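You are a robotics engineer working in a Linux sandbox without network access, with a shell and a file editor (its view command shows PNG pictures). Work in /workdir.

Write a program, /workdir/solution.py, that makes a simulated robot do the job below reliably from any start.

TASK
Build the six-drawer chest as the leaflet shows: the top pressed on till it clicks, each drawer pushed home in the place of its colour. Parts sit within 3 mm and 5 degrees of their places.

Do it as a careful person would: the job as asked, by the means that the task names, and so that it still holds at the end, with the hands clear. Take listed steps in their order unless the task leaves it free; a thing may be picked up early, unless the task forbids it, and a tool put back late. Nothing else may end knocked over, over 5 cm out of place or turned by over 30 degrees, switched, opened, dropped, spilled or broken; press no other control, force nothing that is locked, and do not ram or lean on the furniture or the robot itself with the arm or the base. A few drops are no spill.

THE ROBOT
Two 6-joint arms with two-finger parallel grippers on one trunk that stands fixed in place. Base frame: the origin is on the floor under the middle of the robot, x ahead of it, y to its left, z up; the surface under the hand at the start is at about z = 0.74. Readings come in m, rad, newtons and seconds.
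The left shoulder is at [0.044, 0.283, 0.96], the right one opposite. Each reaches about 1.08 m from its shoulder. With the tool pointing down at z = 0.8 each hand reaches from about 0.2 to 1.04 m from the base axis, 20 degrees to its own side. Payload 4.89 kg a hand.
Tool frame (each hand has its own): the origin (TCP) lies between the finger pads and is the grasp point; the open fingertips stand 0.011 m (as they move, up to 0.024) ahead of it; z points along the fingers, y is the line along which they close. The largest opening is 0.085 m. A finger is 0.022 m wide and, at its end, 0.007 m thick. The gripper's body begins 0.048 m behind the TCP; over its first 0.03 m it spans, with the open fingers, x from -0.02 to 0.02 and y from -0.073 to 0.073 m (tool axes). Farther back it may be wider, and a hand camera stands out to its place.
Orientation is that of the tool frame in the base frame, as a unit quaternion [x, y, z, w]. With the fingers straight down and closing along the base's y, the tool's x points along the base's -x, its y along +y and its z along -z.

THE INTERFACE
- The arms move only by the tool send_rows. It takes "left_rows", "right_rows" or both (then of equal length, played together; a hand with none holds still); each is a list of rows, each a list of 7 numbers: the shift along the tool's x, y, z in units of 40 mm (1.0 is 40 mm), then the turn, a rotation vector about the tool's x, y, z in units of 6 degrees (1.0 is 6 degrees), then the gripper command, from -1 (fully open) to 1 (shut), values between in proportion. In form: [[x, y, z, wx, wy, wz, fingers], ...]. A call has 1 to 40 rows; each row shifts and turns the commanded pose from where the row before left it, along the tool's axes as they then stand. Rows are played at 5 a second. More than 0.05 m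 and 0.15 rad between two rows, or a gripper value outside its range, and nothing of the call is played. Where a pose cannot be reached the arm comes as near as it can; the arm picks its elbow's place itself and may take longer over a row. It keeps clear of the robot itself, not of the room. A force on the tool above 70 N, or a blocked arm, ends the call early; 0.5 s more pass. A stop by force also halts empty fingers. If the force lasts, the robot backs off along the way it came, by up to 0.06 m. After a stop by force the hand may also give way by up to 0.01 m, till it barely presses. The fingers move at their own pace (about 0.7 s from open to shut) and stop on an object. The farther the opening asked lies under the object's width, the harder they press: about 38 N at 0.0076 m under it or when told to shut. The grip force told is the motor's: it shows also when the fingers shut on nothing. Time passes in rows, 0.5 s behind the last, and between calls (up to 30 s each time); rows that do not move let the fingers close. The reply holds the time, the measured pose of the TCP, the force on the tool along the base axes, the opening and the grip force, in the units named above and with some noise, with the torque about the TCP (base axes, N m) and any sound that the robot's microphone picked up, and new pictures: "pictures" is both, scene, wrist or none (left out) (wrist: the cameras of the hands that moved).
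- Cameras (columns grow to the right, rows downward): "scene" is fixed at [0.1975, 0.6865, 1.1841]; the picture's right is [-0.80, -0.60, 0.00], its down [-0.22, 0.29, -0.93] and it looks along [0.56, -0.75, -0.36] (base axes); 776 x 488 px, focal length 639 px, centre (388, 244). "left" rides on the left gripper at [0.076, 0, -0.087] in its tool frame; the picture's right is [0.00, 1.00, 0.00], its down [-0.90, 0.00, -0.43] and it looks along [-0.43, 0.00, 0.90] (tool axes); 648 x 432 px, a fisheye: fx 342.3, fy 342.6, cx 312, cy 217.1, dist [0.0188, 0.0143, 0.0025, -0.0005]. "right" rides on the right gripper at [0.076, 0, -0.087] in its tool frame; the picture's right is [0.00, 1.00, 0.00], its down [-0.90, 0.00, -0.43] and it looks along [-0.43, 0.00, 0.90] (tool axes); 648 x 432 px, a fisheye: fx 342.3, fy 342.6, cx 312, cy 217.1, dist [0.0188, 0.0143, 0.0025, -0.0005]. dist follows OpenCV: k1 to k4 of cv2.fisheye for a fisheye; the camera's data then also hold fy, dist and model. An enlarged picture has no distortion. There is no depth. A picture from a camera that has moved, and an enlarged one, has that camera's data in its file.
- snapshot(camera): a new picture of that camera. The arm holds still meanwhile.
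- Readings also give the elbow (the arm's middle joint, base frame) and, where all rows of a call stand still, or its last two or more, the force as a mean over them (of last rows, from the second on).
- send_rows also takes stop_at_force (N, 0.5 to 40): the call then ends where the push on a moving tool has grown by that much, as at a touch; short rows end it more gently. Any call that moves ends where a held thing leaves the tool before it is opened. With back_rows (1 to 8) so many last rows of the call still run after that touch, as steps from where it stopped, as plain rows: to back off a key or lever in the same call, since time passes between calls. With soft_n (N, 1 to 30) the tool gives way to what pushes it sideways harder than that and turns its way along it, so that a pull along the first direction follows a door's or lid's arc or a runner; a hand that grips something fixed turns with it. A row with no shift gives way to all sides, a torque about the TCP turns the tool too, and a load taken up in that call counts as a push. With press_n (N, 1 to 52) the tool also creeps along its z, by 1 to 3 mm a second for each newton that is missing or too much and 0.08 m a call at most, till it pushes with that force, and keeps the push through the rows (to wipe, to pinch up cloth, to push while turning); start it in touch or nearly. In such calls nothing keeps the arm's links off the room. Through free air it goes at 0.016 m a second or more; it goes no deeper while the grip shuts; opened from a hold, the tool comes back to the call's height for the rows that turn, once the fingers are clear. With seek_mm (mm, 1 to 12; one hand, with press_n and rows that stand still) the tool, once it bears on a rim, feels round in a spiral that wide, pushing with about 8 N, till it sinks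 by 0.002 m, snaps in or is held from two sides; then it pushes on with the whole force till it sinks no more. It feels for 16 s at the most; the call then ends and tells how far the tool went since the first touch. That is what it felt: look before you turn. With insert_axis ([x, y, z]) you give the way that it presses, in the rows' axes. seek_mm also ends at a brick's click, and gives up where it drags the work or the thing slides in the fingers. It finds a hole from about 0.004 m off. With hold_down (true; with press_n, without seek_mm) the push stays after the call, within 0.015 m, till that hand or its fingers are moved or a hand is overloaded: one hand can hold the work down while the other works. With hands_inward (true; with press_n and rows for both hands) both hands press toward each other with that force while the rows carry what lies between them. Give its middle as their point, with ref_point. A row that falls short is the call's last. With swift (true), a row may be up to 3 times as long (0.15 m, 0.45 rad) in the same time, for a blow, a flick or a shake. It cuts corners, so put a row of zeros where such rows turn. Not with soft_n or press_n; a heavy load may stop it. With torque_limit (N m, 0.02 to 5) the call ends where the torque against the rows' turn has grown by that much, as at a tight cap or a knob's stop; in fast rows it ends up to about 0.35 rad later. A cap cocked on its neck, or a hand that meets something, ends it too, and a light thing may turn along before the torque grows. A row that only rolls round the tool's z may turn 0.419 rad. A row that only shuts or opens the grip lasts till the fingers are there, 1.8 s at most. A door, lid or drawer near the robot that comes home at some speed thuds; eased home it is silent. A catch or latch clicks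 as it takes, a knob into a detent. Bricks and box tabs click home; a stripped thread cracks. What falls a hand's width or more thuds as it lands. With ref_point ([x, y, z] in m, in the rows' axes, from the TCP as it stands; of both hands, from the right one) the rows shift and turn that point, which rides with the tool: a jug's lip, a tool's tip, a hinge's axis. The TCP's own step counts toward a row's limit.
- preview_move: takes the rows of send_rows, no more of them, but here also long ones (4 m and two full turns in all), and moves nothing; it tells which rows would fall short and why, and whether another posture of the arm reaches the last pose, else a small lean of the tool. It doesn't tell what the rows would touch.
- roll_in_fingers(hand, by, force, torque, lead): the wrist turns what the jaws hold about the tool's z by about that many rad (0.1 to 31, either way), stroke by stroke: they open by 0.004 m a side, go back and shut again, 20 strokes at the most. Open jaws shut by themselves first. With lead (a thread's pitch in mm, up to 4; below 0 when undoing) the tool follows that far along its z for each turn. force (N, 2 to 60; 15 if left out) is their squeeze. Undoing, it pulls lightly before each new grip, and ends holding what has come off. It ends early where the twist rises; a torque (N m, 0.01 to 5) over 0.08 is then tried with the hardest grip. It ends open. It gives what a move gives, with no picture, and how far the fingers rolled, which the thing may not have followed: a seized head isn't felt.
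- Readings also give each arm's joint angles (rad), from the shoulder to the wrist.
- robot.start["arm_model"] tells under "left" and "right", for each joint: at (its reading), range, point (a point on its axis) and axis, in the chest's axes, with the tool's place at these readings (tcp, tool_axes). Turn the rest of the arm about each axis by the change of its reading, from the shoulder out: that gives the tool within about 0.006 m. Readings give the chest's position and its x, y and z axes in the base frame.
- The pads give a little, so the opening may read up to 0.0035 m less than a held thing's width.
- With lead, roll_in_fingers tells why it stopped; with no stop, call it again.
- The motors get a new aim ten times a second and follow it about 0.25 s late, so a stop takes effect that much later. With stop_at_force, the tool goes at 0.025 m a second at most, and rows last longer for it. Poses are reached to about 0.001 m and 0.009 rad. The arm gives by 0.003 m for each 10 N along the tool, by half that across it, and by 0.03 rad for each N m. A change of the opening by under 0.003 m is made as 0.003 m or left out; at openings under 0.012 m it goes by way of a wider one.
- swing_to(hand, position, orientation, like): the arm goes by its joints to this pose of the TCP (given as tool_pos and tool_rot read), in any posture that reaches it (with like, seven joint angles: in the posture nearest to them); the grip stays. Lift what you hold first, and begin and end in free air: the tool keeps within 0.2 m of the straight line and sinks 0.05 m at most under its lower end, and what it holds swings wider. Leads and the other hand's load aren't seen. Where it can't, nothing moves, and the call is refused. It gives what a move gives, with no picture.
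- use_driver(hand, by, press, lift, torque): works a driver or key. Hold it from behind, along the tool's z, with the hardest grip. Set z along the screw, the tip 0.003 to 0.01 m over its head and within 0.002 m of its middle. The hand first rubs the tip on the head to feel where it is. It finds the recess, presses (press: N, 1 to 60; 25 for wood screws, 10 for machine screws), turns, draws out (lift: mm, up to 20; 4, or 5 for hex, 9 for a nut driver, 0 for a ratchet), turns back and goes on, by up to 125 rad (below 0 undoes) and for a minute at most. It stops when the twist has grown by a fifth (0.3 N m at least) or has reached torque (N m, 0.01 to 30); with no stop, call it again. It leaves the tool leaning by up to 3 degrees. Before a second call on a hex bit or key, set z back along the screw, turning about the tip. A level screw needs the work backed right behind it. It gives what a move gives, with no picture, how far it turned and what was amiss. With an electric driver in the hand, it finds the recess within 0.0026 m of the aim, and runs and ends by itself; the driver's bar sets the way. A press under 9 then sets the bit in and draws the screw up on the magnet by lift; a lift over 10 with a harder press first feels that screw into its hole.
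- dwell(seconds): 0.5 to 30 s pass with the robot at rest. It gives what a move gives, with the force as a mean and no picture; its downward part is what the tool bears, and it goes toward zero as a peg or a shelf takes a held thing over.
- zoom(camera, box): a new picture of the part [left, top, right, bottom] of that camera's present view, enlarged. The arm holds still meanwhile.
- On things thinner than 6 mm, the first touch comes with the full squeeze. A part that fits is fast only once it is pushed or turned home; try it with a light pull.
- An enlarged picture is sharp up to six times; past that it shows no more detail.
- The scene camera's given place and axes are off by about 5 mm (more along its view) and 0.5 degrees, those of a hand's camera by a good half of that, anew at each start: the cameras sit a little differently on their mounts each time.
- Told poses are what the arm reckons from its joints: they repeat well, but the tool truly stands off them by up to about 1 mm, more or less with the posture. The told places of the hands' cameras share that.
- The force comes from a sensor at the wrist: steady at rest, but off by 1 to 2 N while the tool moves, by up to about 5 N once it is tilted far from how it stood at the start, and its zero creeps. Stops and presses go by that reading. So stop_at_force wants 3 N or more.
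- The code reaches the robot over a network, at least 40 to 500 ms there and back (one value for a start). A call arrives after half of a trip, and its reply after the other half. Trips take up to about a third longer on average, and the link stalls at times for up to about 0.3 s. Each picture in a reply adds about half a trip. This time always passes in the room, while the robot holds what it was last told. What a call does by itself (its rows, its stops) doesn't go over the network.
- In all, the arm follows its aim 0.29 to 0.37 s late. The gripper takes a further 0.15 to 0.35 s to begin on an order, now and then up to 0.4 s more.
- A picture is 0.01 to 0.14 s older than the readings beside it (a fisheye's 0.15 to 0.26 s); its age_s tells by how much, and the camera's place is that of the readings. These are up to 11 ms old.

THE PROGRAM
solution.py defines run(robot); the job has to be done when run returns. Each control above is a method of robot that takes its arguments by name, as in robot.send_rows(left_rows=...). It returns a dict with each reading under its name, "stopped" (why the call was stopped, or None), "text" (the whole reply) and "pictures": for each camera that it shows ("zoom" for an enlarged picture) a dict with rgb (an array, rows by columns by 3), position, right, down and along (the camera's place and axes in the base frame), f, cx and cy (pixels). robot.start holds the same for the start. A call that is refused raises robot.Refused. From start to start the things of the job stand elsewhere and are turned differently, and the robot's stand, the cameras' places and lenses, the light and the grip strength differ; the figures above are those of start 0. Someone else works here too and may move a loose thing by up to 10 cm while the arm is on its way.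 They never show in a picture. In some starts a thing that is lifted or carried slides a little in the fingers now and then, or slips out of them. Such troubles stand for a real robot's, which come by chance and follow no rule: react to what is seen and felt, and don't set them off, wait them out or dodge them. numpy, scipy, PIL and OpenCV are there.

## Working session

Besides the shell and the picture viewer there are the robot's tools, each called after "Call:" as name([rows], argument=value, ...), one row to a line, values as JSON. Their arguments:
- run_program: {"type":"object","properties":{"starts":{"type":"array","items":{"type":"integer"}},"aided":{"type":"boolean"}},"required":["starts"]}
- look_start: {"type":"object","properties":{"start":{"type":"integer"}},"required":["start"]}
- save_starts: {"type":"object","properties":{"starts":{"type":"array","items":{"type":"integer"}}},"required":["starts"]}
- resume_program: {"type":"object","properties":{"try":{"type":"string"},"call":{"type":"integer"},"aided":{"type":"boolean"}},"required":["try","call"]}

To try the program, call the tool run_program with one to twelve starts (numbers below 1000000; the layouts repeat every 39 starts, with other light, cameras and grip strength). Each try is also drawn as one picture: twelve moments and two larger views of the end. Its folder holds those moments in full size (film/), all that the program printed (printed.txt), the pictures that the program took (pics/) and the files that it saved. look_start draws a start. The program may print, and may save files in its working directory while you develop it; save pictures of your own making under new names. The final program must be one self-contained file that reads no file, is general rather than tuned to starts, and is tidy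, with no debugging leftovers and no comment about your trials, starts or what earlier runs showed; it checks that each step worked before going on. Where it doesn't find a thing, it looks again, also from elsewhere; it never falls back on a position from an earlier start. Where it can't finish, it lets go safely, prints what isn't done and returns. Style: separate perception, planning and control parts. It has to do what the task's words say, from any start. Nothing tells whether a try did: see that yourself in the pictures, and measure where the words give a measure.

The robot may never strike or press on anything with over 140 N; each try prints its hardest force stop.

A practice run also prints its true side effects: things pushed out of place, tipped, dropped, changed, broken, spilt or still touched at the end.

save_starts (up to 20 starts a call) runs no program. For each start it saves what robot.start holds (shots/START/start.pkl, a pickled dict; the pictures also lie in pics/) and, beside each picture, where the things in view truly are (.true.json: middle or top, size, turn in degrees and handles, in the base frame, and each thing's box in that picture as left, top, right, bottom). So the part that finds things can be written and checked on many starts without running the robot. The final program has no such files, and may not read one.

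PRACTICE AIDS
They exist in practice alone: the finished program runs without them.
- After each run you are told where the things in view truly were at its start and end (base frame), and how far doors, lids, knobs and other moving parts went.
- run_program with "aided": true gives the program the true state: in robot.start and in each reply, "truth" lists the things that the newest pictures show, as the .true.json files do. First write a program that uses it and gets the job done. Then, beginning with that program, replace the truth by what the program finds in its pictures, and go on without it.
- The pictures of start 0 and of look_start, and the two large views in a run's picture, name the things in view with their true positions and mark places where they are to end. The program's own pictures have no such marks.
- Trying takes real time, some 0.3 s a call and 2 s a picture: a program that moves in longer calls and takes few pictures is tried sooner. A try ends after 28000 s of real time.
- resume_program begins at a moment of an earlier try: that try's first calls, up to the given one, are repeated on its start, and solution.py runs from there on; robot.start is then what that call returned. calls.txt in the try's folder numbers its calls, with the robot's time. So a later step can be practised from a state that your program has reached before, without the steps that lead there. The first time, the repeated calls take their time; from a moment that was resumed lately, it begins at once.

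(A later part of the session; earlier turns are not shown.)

```bash
cd /workdir; cat src/p0_geometry.py src/p1_shapes.py
```

```text
"""Builds the six-drawer chest from its kit, in the order of the leaflet.

Lengths are in millimetres, angles in degrees, forces in newtons. A pose is a 4x4 matrix in the
robot's base frame unless it is said to be relative to something else.

The parts of the program: geometry, the kit's and the gripper's shapes, perception, planning,
control, and the job itself.
"""
import contextlib
import copy
import itertools
from dataclasses import dataclass

import cv2
import numpy as np
from scipy.spatial.transform import Rotation


class Trouble(Exception):
    """A step did not work; the message says what was seen or felt."""


class Lost(Trouble):
    """The part is no longer in the fingers."""

    def __init__(self, part, hand):
        super().__init__(f"the {part.name} slipped out of the {hand} hand")
        self.part = part


# ======================================================================================
# Geometry
# ======================================================================================

def pose(position=(0, 0, 0), rotation=np.eye(3)):
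    matrix = np.eye(4)
    matrix[:3, :3], matrix[:3, 3] = rotation, position
    return matrix


def shift(x=0.0, y=0.0, z=0.0):
    return pose((x, y, z))


def turn(x=0.0, y=0.0, z=0.0):
    return pose(rotation=Rotation.from_rotvec([x, y, z], degrees=True).as_matrix())


def inverse(matrix):
    return pose(-matrix[:3, 3] @ matrix[:3, :3], matrix[:3, :3].T)


def about(pivot, motion):
    """The motion, done about a pivot instead of the origin."""
    return pose(pivot) @ motion @ pose(-np.asarray(pivot, float))


def transform(matrix, points):
    return np.asarray(points, float) @ matrix[:3, :3].T + matrix[:3, 3]


def offset(start, end):
    """The shift and the rotation vector from one pose to another, in the axes of the first."""
    step = inverse(start) @ end
    return step[:3, 3], Rotation.from_matrix(step[:3, :3]).as_rotvec(degrees=True)


def heading(matrix):
    return np.degrees(np.arctan2(matrix[1, 0], matrix[0, 0]))


def wrap(angle):
    return (angle + 180) % 360 - 180


def spread(half_width, step):
    """Evenly spaced values about zero."""
    count = int(round(half_width / step))
    return np.arange(-count, count + 1) * float(step)


def grid(*values):
    """All combinations of the values, one to a row."""
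    return np.array(list(itertools.product(*values)), float)


def tool_pose(point, yaw, pitch):
    """Fingers down at the point, leaning by pitch toward the direction yaw and closing across it."""
    return pose(point) @ turn(z=yaw) @ turn(y=180 - pitch)


class Boxes:
    """A set of oriented boxes."""

    def __init__(self, centres, axes, halves):
        self.centres, self.axes, self.halves = centres, axes, halves

    @staticmethod
    def spanning(spans):
        """Boxes given by their x, y and z ranges."""
        spans = np.array(spans, float).reshape(-1, 3, 2)
        return Boxes(spans.mean(2), np.tile(np.eye(3), (len(spans), 1, 1)), np.ptp(spans, axis=2) / 2)

    @staticmethod
    def joined(sets):
        sets = [Boxes.spanning([]), *sets]
        return Boxes(*(np.concatenate([getattr(boxes, field) for boxes in sets])
                       for field in ("centres", "axes", "halves")))

    def at(self, matrix):
        return Boxes(transform(matrix, self.centres), matrix[:3, :3] @ self.axes, self.halves)

    def corners(self):
        signs = grid((-1, 1), (-1, 1), (-1, 1))
        reach = np.einsum("nij,nkj->nki", self.axes, self.halves[:, None] * signs)
        return (self.centres[:, None] + reach).reshape(-1, 3)

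    def hide(self, points, eye):
        """Which of the points the boxes hide from the eye."""
        hidden = np.zeros(len(points), bool)
        rays = points - eye
        for centre, axes, half in zip(self.centres, self.axes, self.halves - 0.04):
            origin = (eye - centre) @ axes
            pace = 1 / (axes.T @ rays.T + 1e-9)
            first, second = (-half - origin)[:, None] * pace, (half - origin)[:, None] * pace
            enter, leave = np.minimum(first, second).max(0), np.maximum(first, second).min(0)
            hidden |= (enter < leave) & (enter > 0) & (enter < 1)
        return hidden

    def clearance(self, other, enough=60.0):
        """A lower bound on the distance to other boxes, by separating axes; negative on overlap."""
        between = other.centres[None] - self.centres[:, None]
        along = np.abs(np.einsum("mij,nmi->nmj", other.axes, between)) - other.halves
        near = along.max(2, initial=-np.inf) - np.linalg.norm(self.halves, axis=1)[:, None] < enough
        mine, theirs = np.nonzero(near)
        if not len(mine):
            return enough
        own, foreign = self.axes[mine].swapaxes(1, 2), other.axes[theirs].swapaxes(1, 2)
        crossed = np.cross(own[:, :, None], foreign[:, None]).reshape(-1, 9, 3)
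        axes = np.concatenate([own, foreign, crossed], 1)
        length = np.linalg.norm(axes, axis=2)
        gaps = (np.abs(axes @ between[mine, theirs][..., None])
                - np.abs(axes @ self.axes[mine]) @ self.halves[mine][..., None]
                - np.abs(axes @ other.axes[theirs]) @ other.halves[theirs][..., None])[..., 0]
        gaps = np.where(length > 1e-3, gaps / np.maximum(length, 1e-3), -np.inf)
        return min(gaps.max(1).min(), enough)
# ======================================================================================
# Shapes of the kit's parts and of the gripper
# ======================================================================================

def sharp_edges(spans, step=2.0):
    """Points along the edges of a union of boxes.

    Each row holds a point, the edge's direction, the normals of the two faces that meet there,
    and 1 where the edge is convex.
    """
    spans = np.sort(np.array(spans, float), axis=2)
    low, high = spans[..., 0], spans[..., 1]
    unit = np.eye(3)
    rows = []
    for span, axis, ends in itertools.product(spans, range(3), itertools.product((0, 1), repeat=2)):
        across = [(axis + 1) % 3, (axis + 2) % 3]
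        count = int(np.ptp(span[axis]) / step)
        points = np.zeros((count, 3))
        points[:, axis] = span[axis, 0] + (np.arange(count) + 0.5) / max(count, 1) * np.ptp(span[axis])
        points[:, across] = span[across, ends]
        sides = np.array([(a * unit[across[0]], b * unit[across[1]]) for a in (-1, 1) for b in (-1, 1)])
        probes = (points[:, None] + 0.03 * sides.sum(1))[:, :, None]
        filled = ((probes > low) & (probes < high)).all(3).any(2)
        for point, quarters in zip(points, filled):
            if quarters.sum() == 1:
                rows.append([*point, *unit[axis], *-sides[quarters.argmax()].ravel(), 1])
            elif quarters.sum() == 3:
                rows.append([*point, *unit[axis], *sides[quarters.argmin()].ravel(), 0])
    return np.unique(np.round(rows, 3), axis=0)


def both_sides(spans):
    """The boxes and their mirror images across y = 0."""
    return [(x, (side * y[0], side * y[1]), z) for x, y, z in spans for side in (-1, 1)]


class Shape:
    """A kind of part.

    spans are its sharp-edged boxes and rounded those whose edges are of no use in a picture;
    chamfered tells which points of the edges a chamfer takes away; hull stands for it in clearance
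    checks; inner points have its look, grey or tinted, from any side; marks are points and
    directions of edges that only one of its two ends has.
    """

    def __init__(self, name, spans, inner, rounded=(), hull=None, marks=(), chamfered=None, look="grey"):
        self.name, self.look = name, look
        self.solid = Boxes.spanning([*spans, *rounded])
        self.hull = Boxes.spanning(hull) if hull else self.solid
        self.inner = grid(*inner)
        self.centre = self.inner.mean(0)
        self.marks = np.array(marks, float).reshape(-1, 6)
        edges = sharp_edges(spans)
        if chamfered:
            edges = edges[~chamfered(edges[:, 0], np.abs(edges[:, 1]), edges[:, 2])]
        self.edges = np.vstack([edges[:, :6], self.marks])
        convex = edges[edges[:, 12] > 0]
        self.outline = convex[np.random.default_rng(0).permutation(len(convex))[:240]]


FLOOR = 10.0                        # top of the frame's base
POST_TOP = 130.0
POST_ROWS = (-65.8, 0.0, 65.8)
FRONT = -61.35                      # face of the front posts
COLUMNS = (32.9, -32.9)             # middles of the left and the right opening
RIB_TOPS = (48.0, 89.0)
SHELF_THICKNESS = 3.0
LIP = 5.0                           # hangs down from a shelf's front edge
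RISER_HEIGHT = 12.0                 # shelves lie this high above the kit's board
RACK_HEIGHT = 20.0


def frame_shape():
    """The frame; its origin is under the middle of its base, and x points to its back."""
    posts, mouth = (FLOOR, POST_TOP), (FLOOR, POST_TOP - 2)
    base = ((-61.3, 61.3), (-79.8, 79.8), (0, FLOOR))
    spans, hull = [base], [base]
    for y, (outer, wide, narrow, inner) in itertools.product(
            POST_ROWS, ((FRONT, -52.7, -51.9, -45.85), (52.35, 49.7, 48.85, 42.85))):
        hull.append(((outer, inner), (y - 4.5, y + 4.5), posts))
        spans += [((outer, wide), (y - 4.5, y + 4.5), posts), ((wide, narrow), (y - 2.92, y + 2.92), mouth)]
        for side in (-1, 1):
            spans += [((wide, inner), (y + side * 2.92, y + side * 4.5), posts),
                      ((narrow, inner), (y + side * 2.07, y + side * 2.92), mouth)]
    spans += both_sides([((48.35, 61.35), (75.75, 79.8), posts), ((48.35, 52.55), (70.3, 75.75), posts),
                         ((56.65, 61.35), (70.3, 75.75), posts)])
    pins_and_blocks = both_sides([((-59.8, -54.8), (63.3, 68.3), (POST_TOP, POST_TOP + 8)),
                                  ((-71, -62), (68, 89), (0, 8)), ((-62, -50), (80.3, 89), (0, 8)),
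                                  ((62, 71), (68, 89), (0, 8)), ((50, 62), (80.3, 89), (0, 8))])
    hull += both_sides([((48.35, 61.35), (70.3, 79.8), posts)]) + pins_and_blocks
    return Shape("frame", spans, ((-45, 0, 45), (-55, -25, 25, 55), (FLOOR,)), pins_and_blocks, hull)


FRAME = frame_shape()

# The two kinds of plate have their origin in the middle of the lower edge and x along it.
UPRIGHT = Shape(
    "upright",
    [((-44, 44), (-4.5, 4.5), (1.3, 118)), ((-50, 50), (-1.5, 1.5), (1.3, 118)),
     *(((-42.5, 42.5), (-9.5, 9.5), (z - 4.3, z - 1.8)) for z in (38, 79)),
     *(((-41, 41), (-8.1, 8.1), (z - 1.8, z)) for z in (38, 79))],
    inner=((-38, 0, 38), (0,), (50, 85, 112)), rounded=[((-48, 48), (-0.5, 0.5), (0, 1.3))],
    chamfered=lambda x, y, z: (y < 9) & (y > 4.4) & np.isclose(z % 41, 36.2))
BACK = Shape("back sheet", [((-75.5, 75.5), (-1.5, 1.5), (0, 118))], inner=((-65, 0, 65), (0,), (50, 85, 112)))

TOP = Shape(
    "top", [((-61.4, 61.4), (-79.8, 79.8), (0, 3))], inner=((-50, 0, 50), (-68, -30, 30, 68), (3,)),
    rounded=[((-8.4, 5.6), (-40, 40), (26, 36)), *both_sides([((-6.4, 3.6), (27, 37), (3, 26))])],
    marks=[(-57.3 + 3 * np.cos(a), y + 3 * np.sin(a), 3, -np.sin(a), np.cos(a), 0)
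           for y in (-65.8, 65.8) for a in np.radians(np.arange(0, 360, 30))])

# Shelves and drawers have their origin at the lower front edge of what slides in, and x to the back.
SHELF = Shape(
    "shelf", [((0, 114), (-27.6, 27.6), (0, SHELF_THICKNESS)), ((0, 2), (-27.6, 27.6), (-LIP, 0))],
    inner=((8, 40, 74, 106), (-20, 0, 20), (SHELF_THICKNESS,)), chamfered=lambda x, y, z: (x > 109) & (y > 23),
    marks=[(110 + 4 * t, side * (27.6 - 2.3 * t), SHELF_THICKNESS, 0.867, -side * 0.498, 0)
           for side in (-1, 1) for t in (0.35, 0.5, 0.65)])
KNOB = ((-18.4, -2.4), (-9, 9), (13, 23))
DRAWER_FRONT = ((-2.4, 0), (-29.75, 29.75), (0, 36))
DRAWER = Shape(
    "drawer",
    [((0, 112), (-26.9, 26.9), (0, 3)), ((106, 112), (-26.9, 26.9), (3, 30)), DRAWER_FRONT,
     *both_sides([((0, 106), (24.4, 26.9), (3, 30))])],
    inner=((6, 38, 72, 104), (-20, 0, 20), (22,)), rounded=[KNOB], look="tinted",
    chamfered=lambda x, y, z: (x > 107) & (y > 23))
DRAWER_COLOURS = ("red", "yellow", "blue")

# The racks and risers, relative to the parts that come on them.
STANDS = {UPRIGHT: [((-50, 50), (-20, 20), (0, RACK_HEIGHT))], BACK: [((-60, 60), (-20, 20), (0, RACK_HEIGHT))],
          SHELF: [((0, 114), (-28, 28), (-RISER_HEIGHT, 0))]}


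@dataclass(eq=False)
class Body:
    """One part, where it was last seen."""
    shape: Shape
    pose: np.ndarray
    colour: str = "grey"
    seat: np.ndarray = None         # its place relative to the frame, once it is built in

    @property
    def name(self):
        return self.shape.name if self.colour == "grey" else f"{self.colour} {self.shape.name}"

    @property
    def centre(self):
        return transform(self.pose, self.shape.centre)

    @property
    def hull(self):
        return self.shape.hull.at(self.pose)


def assembled(parts):
    """The shape of the frame with parts built in; of theirs, it has the edges that have no play."""
    shape = copy.copy(FRAME)
    shape.solid = Boxes.joined([FRAME.solid, *(part.shape.solid.at(part.seat) for part in parts)])
    for part in parts:
        if part.shape in (TOP, SHELF):
            edges = part.shape.edges[part.shape.edges[:, 4] > 0.999]
            shape.edges = np.vstack([shape.edges, edges + (*part.seat[:3, 3], 0, 0, 0)])
    return shape


FULL_OPENING = 85.2


def fingertip(opening):
    """How far the fingertips stand ahead of the TCP; they swing on links of 57 mm."""
    return 57 * np.sqrt(1 - (opening / 114 - 0.096) ** 2) - 32.2


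def gripper_boxes(opening):
    """The gripper with its camera and the wrist behind it, in the tool frame."""
    inner, tip = opening / 2, fingertip(opening)
    width = np.interp(opening, (0, 21, 59, 85), (63, 66, 70, 76))
    fingers = both_sides([((-11, 11), (inner, inner + 7.5), (tip - 6, tip)),
                          ((-11, 11), (inner, inner + 13.5), (tip - 38, tip - 6)),
                          ((-15, 15), (inner, inner + 22), (tip - 45, tip - 38)),
                          ((-20, 20), (inner, inner + 34), (-48, tip - 45))])
    return Boxes.spanning(fingers + [
        ((-20, 20), (-width, width), (-78, -48)), ((-32, 32), (-width, width), (-103, -78)),
        ((-40, 40), (-40, 40), (-182, -103)), ((-60, 60), (-60, 60), (-302, -182)),
        ((-58, -33), (-19, 19), (-122, -82)),
        ((63, 102), (-16, 16), (-118, -81)), ((30, 63), (-16, 16), (-118, -97))])
```

```bash
cd /workdir; cat src/p2_perception.py
```

```text
# ======================================================================================
# Perception
# ======================================================================================

def told_pose(picture):
    axes = np.array([picture["right"], picture["down"], picture["along"]]).T
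    return pose(1000 * np.asarray(picture["position"]), Rotation.from_matrix(axes).as_matrix())


def colour_masks(rgb):
    """Where a picture is clearly red, yellow or blue; where it is tinted so, even under glare; where it is grey."""
    red, green, blue = cv2.GaussianBlur(rgb, (0, 0), 0.8).astype(np.float32).transpose(2, 0, 1) + 4
    masks = {"red": (red > 1.55 * green) & (blue > 0.6 * green) & (red > 1.4 * blue),
             "yellow": (red < 1.7 * green) & (blue < 0.58 * green),
             "blue": (blue > 1.3 * red) & (blue > 1.15 * green),
             "grey": (red < 1.3 * blue) & (blue < 1.45 * red)}
    masks["tinted"] = (masks["red"] | (blue < 0.68 * green) | ((red > 1.12 * green) & (blue > 0.9 * green))
                       | ((blue > 1.14 * red) & (blue > 1.06 * green)))
    return masks


class Camera:
    """The camera on one hand, and how it truly sits on its mount."""

    def __init__(self, robot, hand, tool):
        self.robot, self.hand = robot, hand
        self.lens = robot.snapshot(camera=hand)["pictures"][hand]
        self.on_tool = inverse(tool) @ told_pose(self.lens)
        self.mount_error = np.eye(4)

    def fisheye_pixels(self, tool, points):
        local = transform(inverse(tool @ self.on_tool @ self.mount_error), points)
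        radius = np.hypot(local[:, 0], local[:, 1]) + 1e-9
        angle = np.arctan2(radius, local[:, 2])
        bent = angle * np.polyval([*self.lens["dist"][::-1], 1], angle ** 2)
        focal, centre = (self.lens["f"], self.lens["fy"]), (self.lens["cx"], self.lens["cy"])
        return local[:, :2] * (bent / radius)[:, None] * focal + centre

    def look(self, tool, points, blockers):
        """An enlarged picture of the points, as far as they are in view."""
        height, width = self.lens["rgb"].shape[:2]
        pixels = np.clip(self.fisheye_pixels(tool, points), 0, (width, height))
        low, high = pixels.min(0), pixels.max(0)
        size = np.minimum(np.maximum(high - low + 12, 64), (width, height))
        corner = np.clip((low + high - size) / 2, 0, (width, height) - size)
        box = [int(value) for value in (*corner, *(corner + size))]
        return View(self.robot.zoom(camera=self.hand, box=box)["pictures"]["zoom"], self, blockers)


class View:
    """An undistorted picture with its camera's pose, and the grippers that may stand in it."""

    DIRECTIONS = 8

    def __init__(self, picture, camera, blockers):
        self.rgb, self.camera, self.blockers = np.ascontiguousarray(picture["rgb"]), camera, blockers
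        self.focal, self.centre = picture["f"], np.array([picture["cx"], picture["cy"]])
        self.told = told_pose(picture)
        self.arm_error = np.eye(4)
        self.colours = colour_masks(self.rgb)
        self._tones, self._distances = {}, None

    @property
    def pose(self):
        return self.told @ self.camera.mount_error @ self.arm_error

    def project(self, points):
        """The points' pixels, and whether they lie within the picture."""
        local = transform(inverse(self.pose), points)
        pixels = self.focal * local[..., :2] / np.maximum(local[..., 2:], 1) + self.centre
        inside = (local[..., 2] > 20) & (pixels > 4).all(-1) & (pixels < np.array(self.rgb.shape[1::-1]) - 4).all(-1)
        return pixels, inside

    def ray(self, pixel):
        direction = self.pose[:3, :3] @ [*((pixel - self.centre) / self.focal), 1]
        return direction / np.linalg.norm(direction)

    def tones(self, blur):
        """The picture, smoothed, on a scale where dark and light edges count alike."""
        if blur not in self._tones:
            self._tones[blur] = cv2.GaussianBlur(20 * np.sqrt(self.rgb.astype(np.float32) + 8), (0, 0), blur)
        return self._tones[blur]

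    def edge_distances(self):
        """For each direction of edge, how far each pixel lies from such an edge."""
        if self._distances is None:
            slopes = np.array([cv2.Sobel(self.tones(1.0), cv2.CV_32F, *order) for order in ((1, 0), (0, 1))])
            strongest = (slopes ** 2).sum(0).argmax(2)[None, ..., None]
            across, down = np.take_along_axis(slopes, strongest, 3)[..., 0]
            edges = cv2.Canny(across.astype(np.int16), down.astype(np.int16), 16, 28, L2gradient=True) > 0
            direction = np.degrees(np.arctan2(down, across)) + 90
            self._distances = np.array([
                cv2.distanceTransform(np.uint8(~(edges & (np.abs(wrap(2 * (direction - angle))) < 44))), cv2.DIST_L2, 3)
                for angle in np.arange(self.DIRECTIONS) * 180 / self.DIRECTIONS])
        return self._distances

    def edges_across(self, pixels, normals, reach, blur):
        """The strongest edges along each normal: their offsets in pixels, and their strengths up to 1."""
        steps = np.arange(-reach, reach + 1)
        profile = 0
        for aside in (-2, 0, 2):
            spots = pixels + aside * normals[:, ::-1] * (1, -1) - 0.5
            spots = np.float32(spots[:, None] + steps[:, None] * normals[:, None])
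            profile = profile + cv2.remap(self.tones(blur), spots[..., 0], spots[..., 1], cv2.INTER_LINEAR,
                                          borderMode=cv2.BORDER_REPLICATE) / 3
        slope = np.linalg.norm(profile[:, 2:] - profile[:, :-2], axis=2) / 2
        before, here, after = slope[:, :-2], slope[:, 1:-1], slope[:, 2:]
        peak = (here > before) & (here >= after) & (here > 1.8 / np.sqrt(blur))
        offsets = steps[2:-2] + peak * 0.5 * (before - after) / np.minimum(before - 2 * here + after, -1e-6)
        strengths = peak * here / (here + 5)
        best = np.argsort(-strengths, axis=1)[:, :6]
        return np.take_along_axis(offsets, best, 1), np.take_along_axis(strengths, best, 1)


class Sighting:
    """The edges of one body that one view should show."""

    def __init__(self, view, body, others, edges=None):
        self.view, self.body = view, body
        edges = body.shape.edges if edges is None else edges
        edges = edges[view.project(transform(body.pose, edges[:, :3]))[1]]
        solids = Boxes.joined([view.blockers, *(each.shape.solid.at(each.pose) for each in {body, *others})])
        self.edges = edges[~solids.hide(transform(body.pose, edges[:, :3]), view.pose[:3, 3])]

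    def measure(self, scale):
        """Looks for edges within a few times scale of where the body's pose puts them.

        Gives for each edge point its place, the direction in space across the edge, the offsets
        of the edges found along it, their strengths and how exactly they can be told.
        """
        view = self.view
        points = transform(self.body.pose, self.edges[:, :3])
        rays = points - view.pose[:3, 3]
        across = np.cross(rays, self.edges[:, 3:] @ self.body.pose[:3, :3].T)
        across /= np.linalg.norm(across, axis=1, keepdims=True) + 1e-9
        normals = across @ view.pose[:3, :2]
        normals /= np.linalg.norm(normals, axis=1, keepdims=True) + 1e-9
        pixels, inside = view.project(points)
        density = np.maximum(((view.project(points + 0.01 * across)[0] - pixels) * normals).sum(1) / 0.01, 0.05)
        typical = scale * np.median(density)
        offsets, strengths = view.edges_across(pixels, normals, int(max(6, 3 * typical + 3)), max(1, round(typical / 4)))
        return points, across, offsets / density[:, None], strengths * inside[:, None], np.maximum(scale, 0.6 / density)


def support(body, views, others=(), edges=None, least=0.3):
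    """The share of the body's visible edges that the views show where its pose puts them.

    It is lessened where less than the share least of all the edges is visible.
    """
    edges = body.shape.edges if edges is None else edges
    found = total = 0
    for view in views:
        sighting = Sighting(view, body, others, edges)
        if len(sighting.edges):
            _, _, offsets, strengths, widths = sighting.measure(0.2)
            found += ((np.abs(offsets) < 1.6 * widths[:, None]) & (strengths > 0)).any(1).sum()
            total += len(offsets)
    return found / max(total, least * len(edges))


def refine(views, bodies, freedom, scales, others=(), arm_error=(0.5, 0.05), mount_error=None):
    """Moves bodies so that their edges fall on those in the views.

    freedom maps each body that may move to the spreads of its shift and turn (own axes) and the
    point that it turns about; the other bodies only help to place the views. Each view may be
    off by arm_error, and with mount_error the cameras' mounts are calibrated as well.
    """
    priors = {body: spreads for body, (spreads, _) in freedom.items()}
    priors.update({view: np.repeat(arm_error, 3) for view in views})
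    if mount_error:
        priors.update({view.camera: np.repeat(mount_error, 3) for view in views})
    slots = {key: slice(6 * index, 6 * index + 6) for index, key in enumerate(priors)}
    stiffness = np.concatenate(list(priors.values())) ** -2.0
    total = np.zeros(len(stiffness))
    for view in views:
        view.arm_error = np.eye(4)

    def leverage(matrix, points, across):
        return np.hstack([across @ matrix[:3, :3],
                          np.radians(np.cross(points - matrix[:3, 3], across) @ matrix[:3, :3])])

    for stage, scale in enumerate(scales):
        if stage % 3 == 0:
            sightings = [Sighting(view, body, [*bodies, *others]) for view in views for body in bodies]
            sightings = [sighting for sighting in sightings if len(sighting.edges)]
        if not sightings:
            return
        blocks = []
        for sighting in sightings:
            view, body = sighting.view, sighting.body
            points, across, *found = sighting.measure(scale)
            slopes = np.zeros((len(points), len(total)))
            if body in freedom:
                slopes[:, slots[body]] = leverage(body.pose @ pose(freedom[body][1]), points, across)
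            for key in {view, view.camera} & set(slots):
                slopes[:, slots[key]] = -leverage(view.pose, points, across)
            blocks.append((slopes, *found))
        step = robust_step(*map(np.concatenate, zip(*blocks)), stiffness, total)
        total += step
        for key, slot in slots.items():
            motion = pose(step[slot][:3]) @ turn(*step[slot][3:])
            if key in freedom:
                key.pose = key.pose @ about(freedom[key][1], motion)
            elif key in views:
                key.arm_error = key.arm_error @ motion
            else:
                key.mount_error = key.mount_error @ motion


def robust_step(slopes, offsets, strengths, widths, stiffness, total):
    """Least squares in which each edge point leans on the found edges that suit it best."""
    step = np.zeros(len(total))
    for _ in range(8):
        shares = strengths * np.exp(-0.5 * ((offsets - (slopes @ step)[:, None]) / widths[:, None]) ** 2)
        shares /= shares.sum(1, keepdims=True) + 0.05
        weights = 0.1 / widths ** 2      # neighbouring points on an edge are far from independent
        normal = slopes.T @ (slopes * (weights * shares.sum(1))[:, None]) + np.diag(stiffness)
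        step = np.linalg.solve(normal, slopes.T @ (weights * (shares * offsets).sum(1)) - stiffness * total)
    return step


def placed(points, poses):
    """The points under each of many poses."""
    return points @ poses[:, :3, :3].swapaxes(1, 2) + poses[:, None, :3, 3]


def colour_scores(shape, poses, view):
    """For each pose, the share of the shape's inner points that have its look."""
    pixels, inside = view.project(placed(shape.inner, poses))
    pixels = np.where(inside[..., None], pixels, 0).astype(int)
    return (view.colours[shape.look][pixels[..., 1], pixels[..., 0]] & inside).mean(1)


def outline_scores(outline, poses, view, tolerance):
    """For each pose, how much of the outline lies within tolerance of an edge that runs the same way."""
    pixels, inside = view.project(placed(outline[:, :3], poses))
    along = view.project(placed(outline[:, :3] + outline[:, 3:6], poses))[0] - pixels
    rays = (view.pose[:3, 3] - poses[:, None, :3, 3]) @ poses[:, :3, :3] - outline[:, :3]
    facing = np.einsum("npk,pfk->npf", rays, outline[:, 6:12].reshape(-1, 2, 3)).max(2) > 0
    direction = np.rint(np.arctan2(along[..., 1], along[..., 0]) / np.pi * View.DIRECTIONS).astype(int)
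    pixels = np.where(inside[..., None], pixels, 0).astype(int)
    apart = view.edge_distances()[direction % View.DIRECTIONS, pixels[..., 1], pixels[..., 0]]
    apart = apart * np.linalg.norm(rays[:, :1], axis=2) / view.focal
    return (np.exp(-0.5 * (apart / tolerance) ** 2) * (inside & facing)).sum(1) / (facing.sum(1) + 1)


def rank_poses(shape, poses, views, tolerance=2.5):
    """The more promising of many poses, best first; each is judged by the view that suits it best."""
    def scores(score):
        best = np.zeros(len(poses))
        for view in views:
            shown = np.flatnonzero(view.project(placed(shape.centre[None], poses)[:, 0])[1])
            for batch in np.array_split(shown, len(shown) // 2000 + 1):
                best[batch] = np.maximum(best[batch], score(poses[batch], view))
        return best

    poses = poses[scores(lambda batch, view: colour_scores(shape, batch, view)) >= 0.6]
    for points, keep in ((24, 6000), (200, 6000)):
        order = np.argsort(-scores(lambda batch, view: outline_scores(shape.outline[:points], batch, view, tolerance)))
        poses = poses[order[:keep]]
    return poses


def distinct(shape, poses, apart):
    """Yields the poses in their order, but for those that lie near an earlier one."""
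    while len(poses):
        yield poses[0]
        ends = placed(shape.inner[[0, -1]], poses)
        poses = poses[np.linalg.norm(ends - ends[0], axis=2).max(1) > apart]


def level_poses(shape, views, middle, half_size, yaws):
    """Level poses at the height of middle, all over a region, wherever the views show the shape's look."""
    spots = grid(spread(half_size[0], 4), spread(half_size[1], 4), (0,)) + middle
    coloured = np.zeros(len(spots), bool)
    for view in views:
        pixels, inside = view.project(spots + (0, 0, shape.centre[2]))
        pixels = np.where(inside[:, None], pixels, 0).astype(int)
        coloured |= cv2.dilate(np.uint8(view.colours[shape.look]), np.ones((9, 9)))[pixels[:, 1], pixels[:, 0]] & inside > 0
    turned = np.array([turn(z=yaw) @ shift(*-shape.centre[:2]) for yaw in yaws])
    poses = np.repeat(turned[None], coloured.sum(), 0)
    poses[..., :3, 3] += spots[coloured, None]
    return poses.reshape(-1, 4, 4)


COARSE_TO_FINE = (3, 2, 1.3, 0.8, 0.5, 0.3, 0.2)
FIXED = 1e-3
LYING = (6, 6, 1.0, FIXED, FIXED, 6)
STANDING = (6, 6, 1.0, 1.5, 0.3, 6)
FOUND = 0.6                         # the least support of a part that counts as seen
SURE = 0.8                          # with this much, no better match is looked for among the lying parts


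def resting_freedom(body):
    return {body: (STANDING if body.shape in (UPRIGHT, BACK) else LYING, body.shape.centre * (1, 1, 0))}


def showing(body, views):
    return [view for view in views if view.project(transform(body.pose, body.shape.inner))[1].mean() > 0.6]


def fit_resting(body, views, others, arm_error=(0.5, 0.05)):
    """Refines the pose of a part that rests on the board; gives its support."""
    views = showing(body, views)
    refine(views, [body], resting_freedom(body), COARSE_TO_FINE, others, arm_error)
    return support(body, views, others)


def fit_to_chest(part, spreads, pivot, starts, chest, views, others):
    """Refines where a part and the chest are, one against the other; gives the part's support.

    The starting poses are tried in turn till one fits well; else the best is kept.
    """
    freedom = {part: (spreads, pivot), chest: ((1, 1, 0.6, FIXED, FIXED, 0.4), (0, 0, 0))}
    datum, fits = chest.pose, []
    for start in starts:
        part.pose, chest.pose = start, datum
        refine(views, [part, chest], freedom, (*COARSE_TO_FINE, 0.12, 0.12), others)
        fits.append((support(part, views, [chest, *others], least=0.08), part.pose, chest.pose))
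        if fits[-1][0] >= SURE:
            break
    debug_print("    fits", [round(float(fit[0]), 2) for fit in fits])  # DBG
    rating, part.pose, chest.pose = max(fits, key=lambda fit: fit[0])
    return rating


def fit_held(part, tool, chest, views, others):
    """Fits a held part, which can slide along the pads and turn about their normal, but hardly otherwise.

    The holding hand's own camera has the back sheet edge-on, and alone tells nothing of such a slide.
    """
    def starts():
        yield expected
        turned = np.array([about(in_part[:3, 3], turn(*angle * normal)) for angle in spread(30, 2)])
        slid = np.array([shift(*along * (1 - normal[:2]), z) for along, z in grid(spread(60, 3), spread(15, 3))])
        poses = expected @ (turned[:, None] @ slid).reshape(-1, 4, 4)
        scores = sum(outline_scores(part.shape.outline[:120], poses, view, 1.5) for view in views)
        yield from itertools.islice(distinct(part.shape, poses[np.argsort(-scores)], 5), 5)

    expected, in_part = part.pose, inverse(part.pose) @ tool
    normal = np.abs(in_part[:3, 1]).round()
    edge_on = part.shape is BACK and len(views) == 1
    slide, twist = (FIXED, FIXED) if edge_on else (3.0, 4.0)
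    spreads = (*np.where(normal, 0.4, slide), *np.where(normal, twist, 0.6))
    return fit_to_chest(part, spreads, in_part[:3, 3], [expected] if edge_on else starts(), chest, views, others)


def fit_inserted(part, seat, outward, distances, chest, views, others):
    """Fits a part that stands out of its seat by about one of the distances."""
    starts = [chest.pose @ seat @ pose(distance * outward) for distance in distances]
    spreads = (*np.maximum((0.5, 1.0, 0.3), 4 * np.abs(outward)), 0.6, 0.6, 0.8)
    return fit_to_chest(part, spreads, part.shape.centre, starts, chest, views, others)


def drawer_colour(body, views):
    inside = transform(body.pose, grid(range(2, 112, 4), range(-26, 27, 4), (15,)))
    votes = np.zeros(len(DRAWER_COLOURS))
    for view in views:
        pixels, shown = view.project(inside)
        columns, rows = pixels[shown].astype(int).T
        votes += [view.colours[colour][rows, columns].sum() for colour in DRAWER_COLOURS]
    return DRAWER_COLOURS[votes.argmax()]


def find(shape, views, poses, count, others=(), arm_error=(0.5, 0.05)):
    """Up to count parts of one kind that stand near any of the poses, where no other part does."""
    def outside(body):
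        low, high = body.shape.inner.min(0)[:2] - 20, body.shape.inner.max(0)[:2] + 20
        centres = transform(inverse(body.pose), placed(shape.centre[None], poses)[:, 0])[:, :2]
        return poses[((centres < low) | (centres > high)).any(1)]

    for other in others:
        poses = outside(other)
    poses, ratings, found = rank_poses(shape, poses, views), {}, []
    sure = SURE if shape in (DRAWER, SHELF, TOP) else FOUND + 0.05
    while len(poses) and len(ratings) < count + 6 and sum(each >= sure for each in ratings.values()) < count:
        guesses = [Body(shape, poses[0])]
        if shape is DRAWER:
            guesses += [Body(shape, poses[0] @ about(shape.centre + (x, 0, 0), turn(z=180))) for x in (-1.5, 1)]
        fits = [fit_resting(guess, views, others, arm_error) for guess in guesses]
        body = guesses[np.argmax(fits)]
        ratings[body] = max(fits)
        debug_print("  candidate", body.name, describe(body.pose), np.round(fits, 2))  # DBG
        ends = placed(shape.inner[[0, -1]], poses)
        poses = poses[np.linalg.norm(ends - ends[0], axis=2).max(1) > 12]
        if ratings[body] >= sure:
            poses = outside(body)
    for body in sorted(ratings, key=ratings.get, reverse=True):
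        taken = Boxes.joined(each.hull for each in [*others, *found])
        if ratings[body] >= FOUND and len(found) < count and body.hull.clearance(taken) > -3:
            if shape is DRAWER:
                body.colour = drawer_colour(body, views)
            elif len(shape.marks):
                right_way_round(body, views, others)
            found.append(body)
    return found


def right_way_round(body, views, others):
    """Turns a top or a shelf end for end if its marks show at the other end; tells if they showed."""
    reversed_pose = body.pose @ about(body.shape.centre, turn(z=180))
    ratings = [support(Body(body.shape, each), views, others, body.shape.marks, least=1)
               for each in (body.pose, reversed_pose)]
    debug_print("  marks", body.name, np.round(ratings, 2))  # DBG
    if ratings[1] > ratings[0] + 0.25:
        body.pose = reversed_pose
    return abs(ratings[1] - ratings[0]) > 0.25


def read_leaflet(view, least_fill):
    """Finds the drawing of the finished chest: six fronts in two columns, two of each colour.

    Gives the colours by row from the bottom and by column from the left, and the drawing's
    pixel; or None.
    """
    masks = np.array([view.colours[colour] for colour in DRAWER_COLOURS])
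    coloured = cv2.morphologyEx(np.uint8(masks.any(0)), cv2.MORPH_OPEN, np.ones((2, 2)))
    joint = int(view.focal / 100) + 1
    count, labels = cv2.connectedComponents(cv2.dilate(coloured, np.ones((joint, joint))))
    up = view.pose[2, :2] / np.linalg.norm(view.pose[2, :2])
    right = np.array([-up[1], up[0]])
    best_fill, best = least_fill, None
    for label in range(1, count):
        pixels = np.argwhere((labels == label) & (coloured > 0))[:, ::-1]
        if len(pixels) < 250 or not masks[:, pixels[:, 1], pixels[:, 0]].any(1).all():
            continue
        corners = [pixels[np.argmax(pixels @ (across * right + height * up))]
                   for across, height in ((-1, -1), (1, -1), (1, 1), (-1, 1))]
        if not 0.8 < np.linalg.norm(corners[1] - corners[0]) / (np.linalg.norm(corners[3] - corners[0]) + 1) < 2.2:
            continue
        warp = cv2.getPerspectiveTransform(np.float32(corners), np.float32([(0, 0), (60, 0), (60, 60), (0, 60)]))
        fills = np.array([cv2.warpPerspective(np.float32(mask), warp, (60, 60)).reshape(3, 20, 2, 30).mean((1, 3))
                          for mask in masks])
        winners = fills.argmax(0)
        fill = (2 * fills.max(0) - fills.sum(0)).min()
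        debug_print("  leaflet cluster", pixels.mean(0).round(), len(pixels), winners.tolist(), round(fill, 2))  # DBG
        if fill > best_fill and (np.bincount(winners.ravel(), minlength=3) == 2).all():
            best_fill, best = fill, ([[DRAWER_COLOURS[index] for index in row] for row in winners], np.mean(corners, 0))
    return best


def triangulate(sightlines):
    """The point nearest to some lines, each given by a point and a direction."""
    across = [np.eye(3) - np.outer(direction, direction) for _, direction in sightlines]
    return np.linalg.solve(sum(across), sum(matrix @ point for matrix, (point, _) in zip(across, sightlines)))
```

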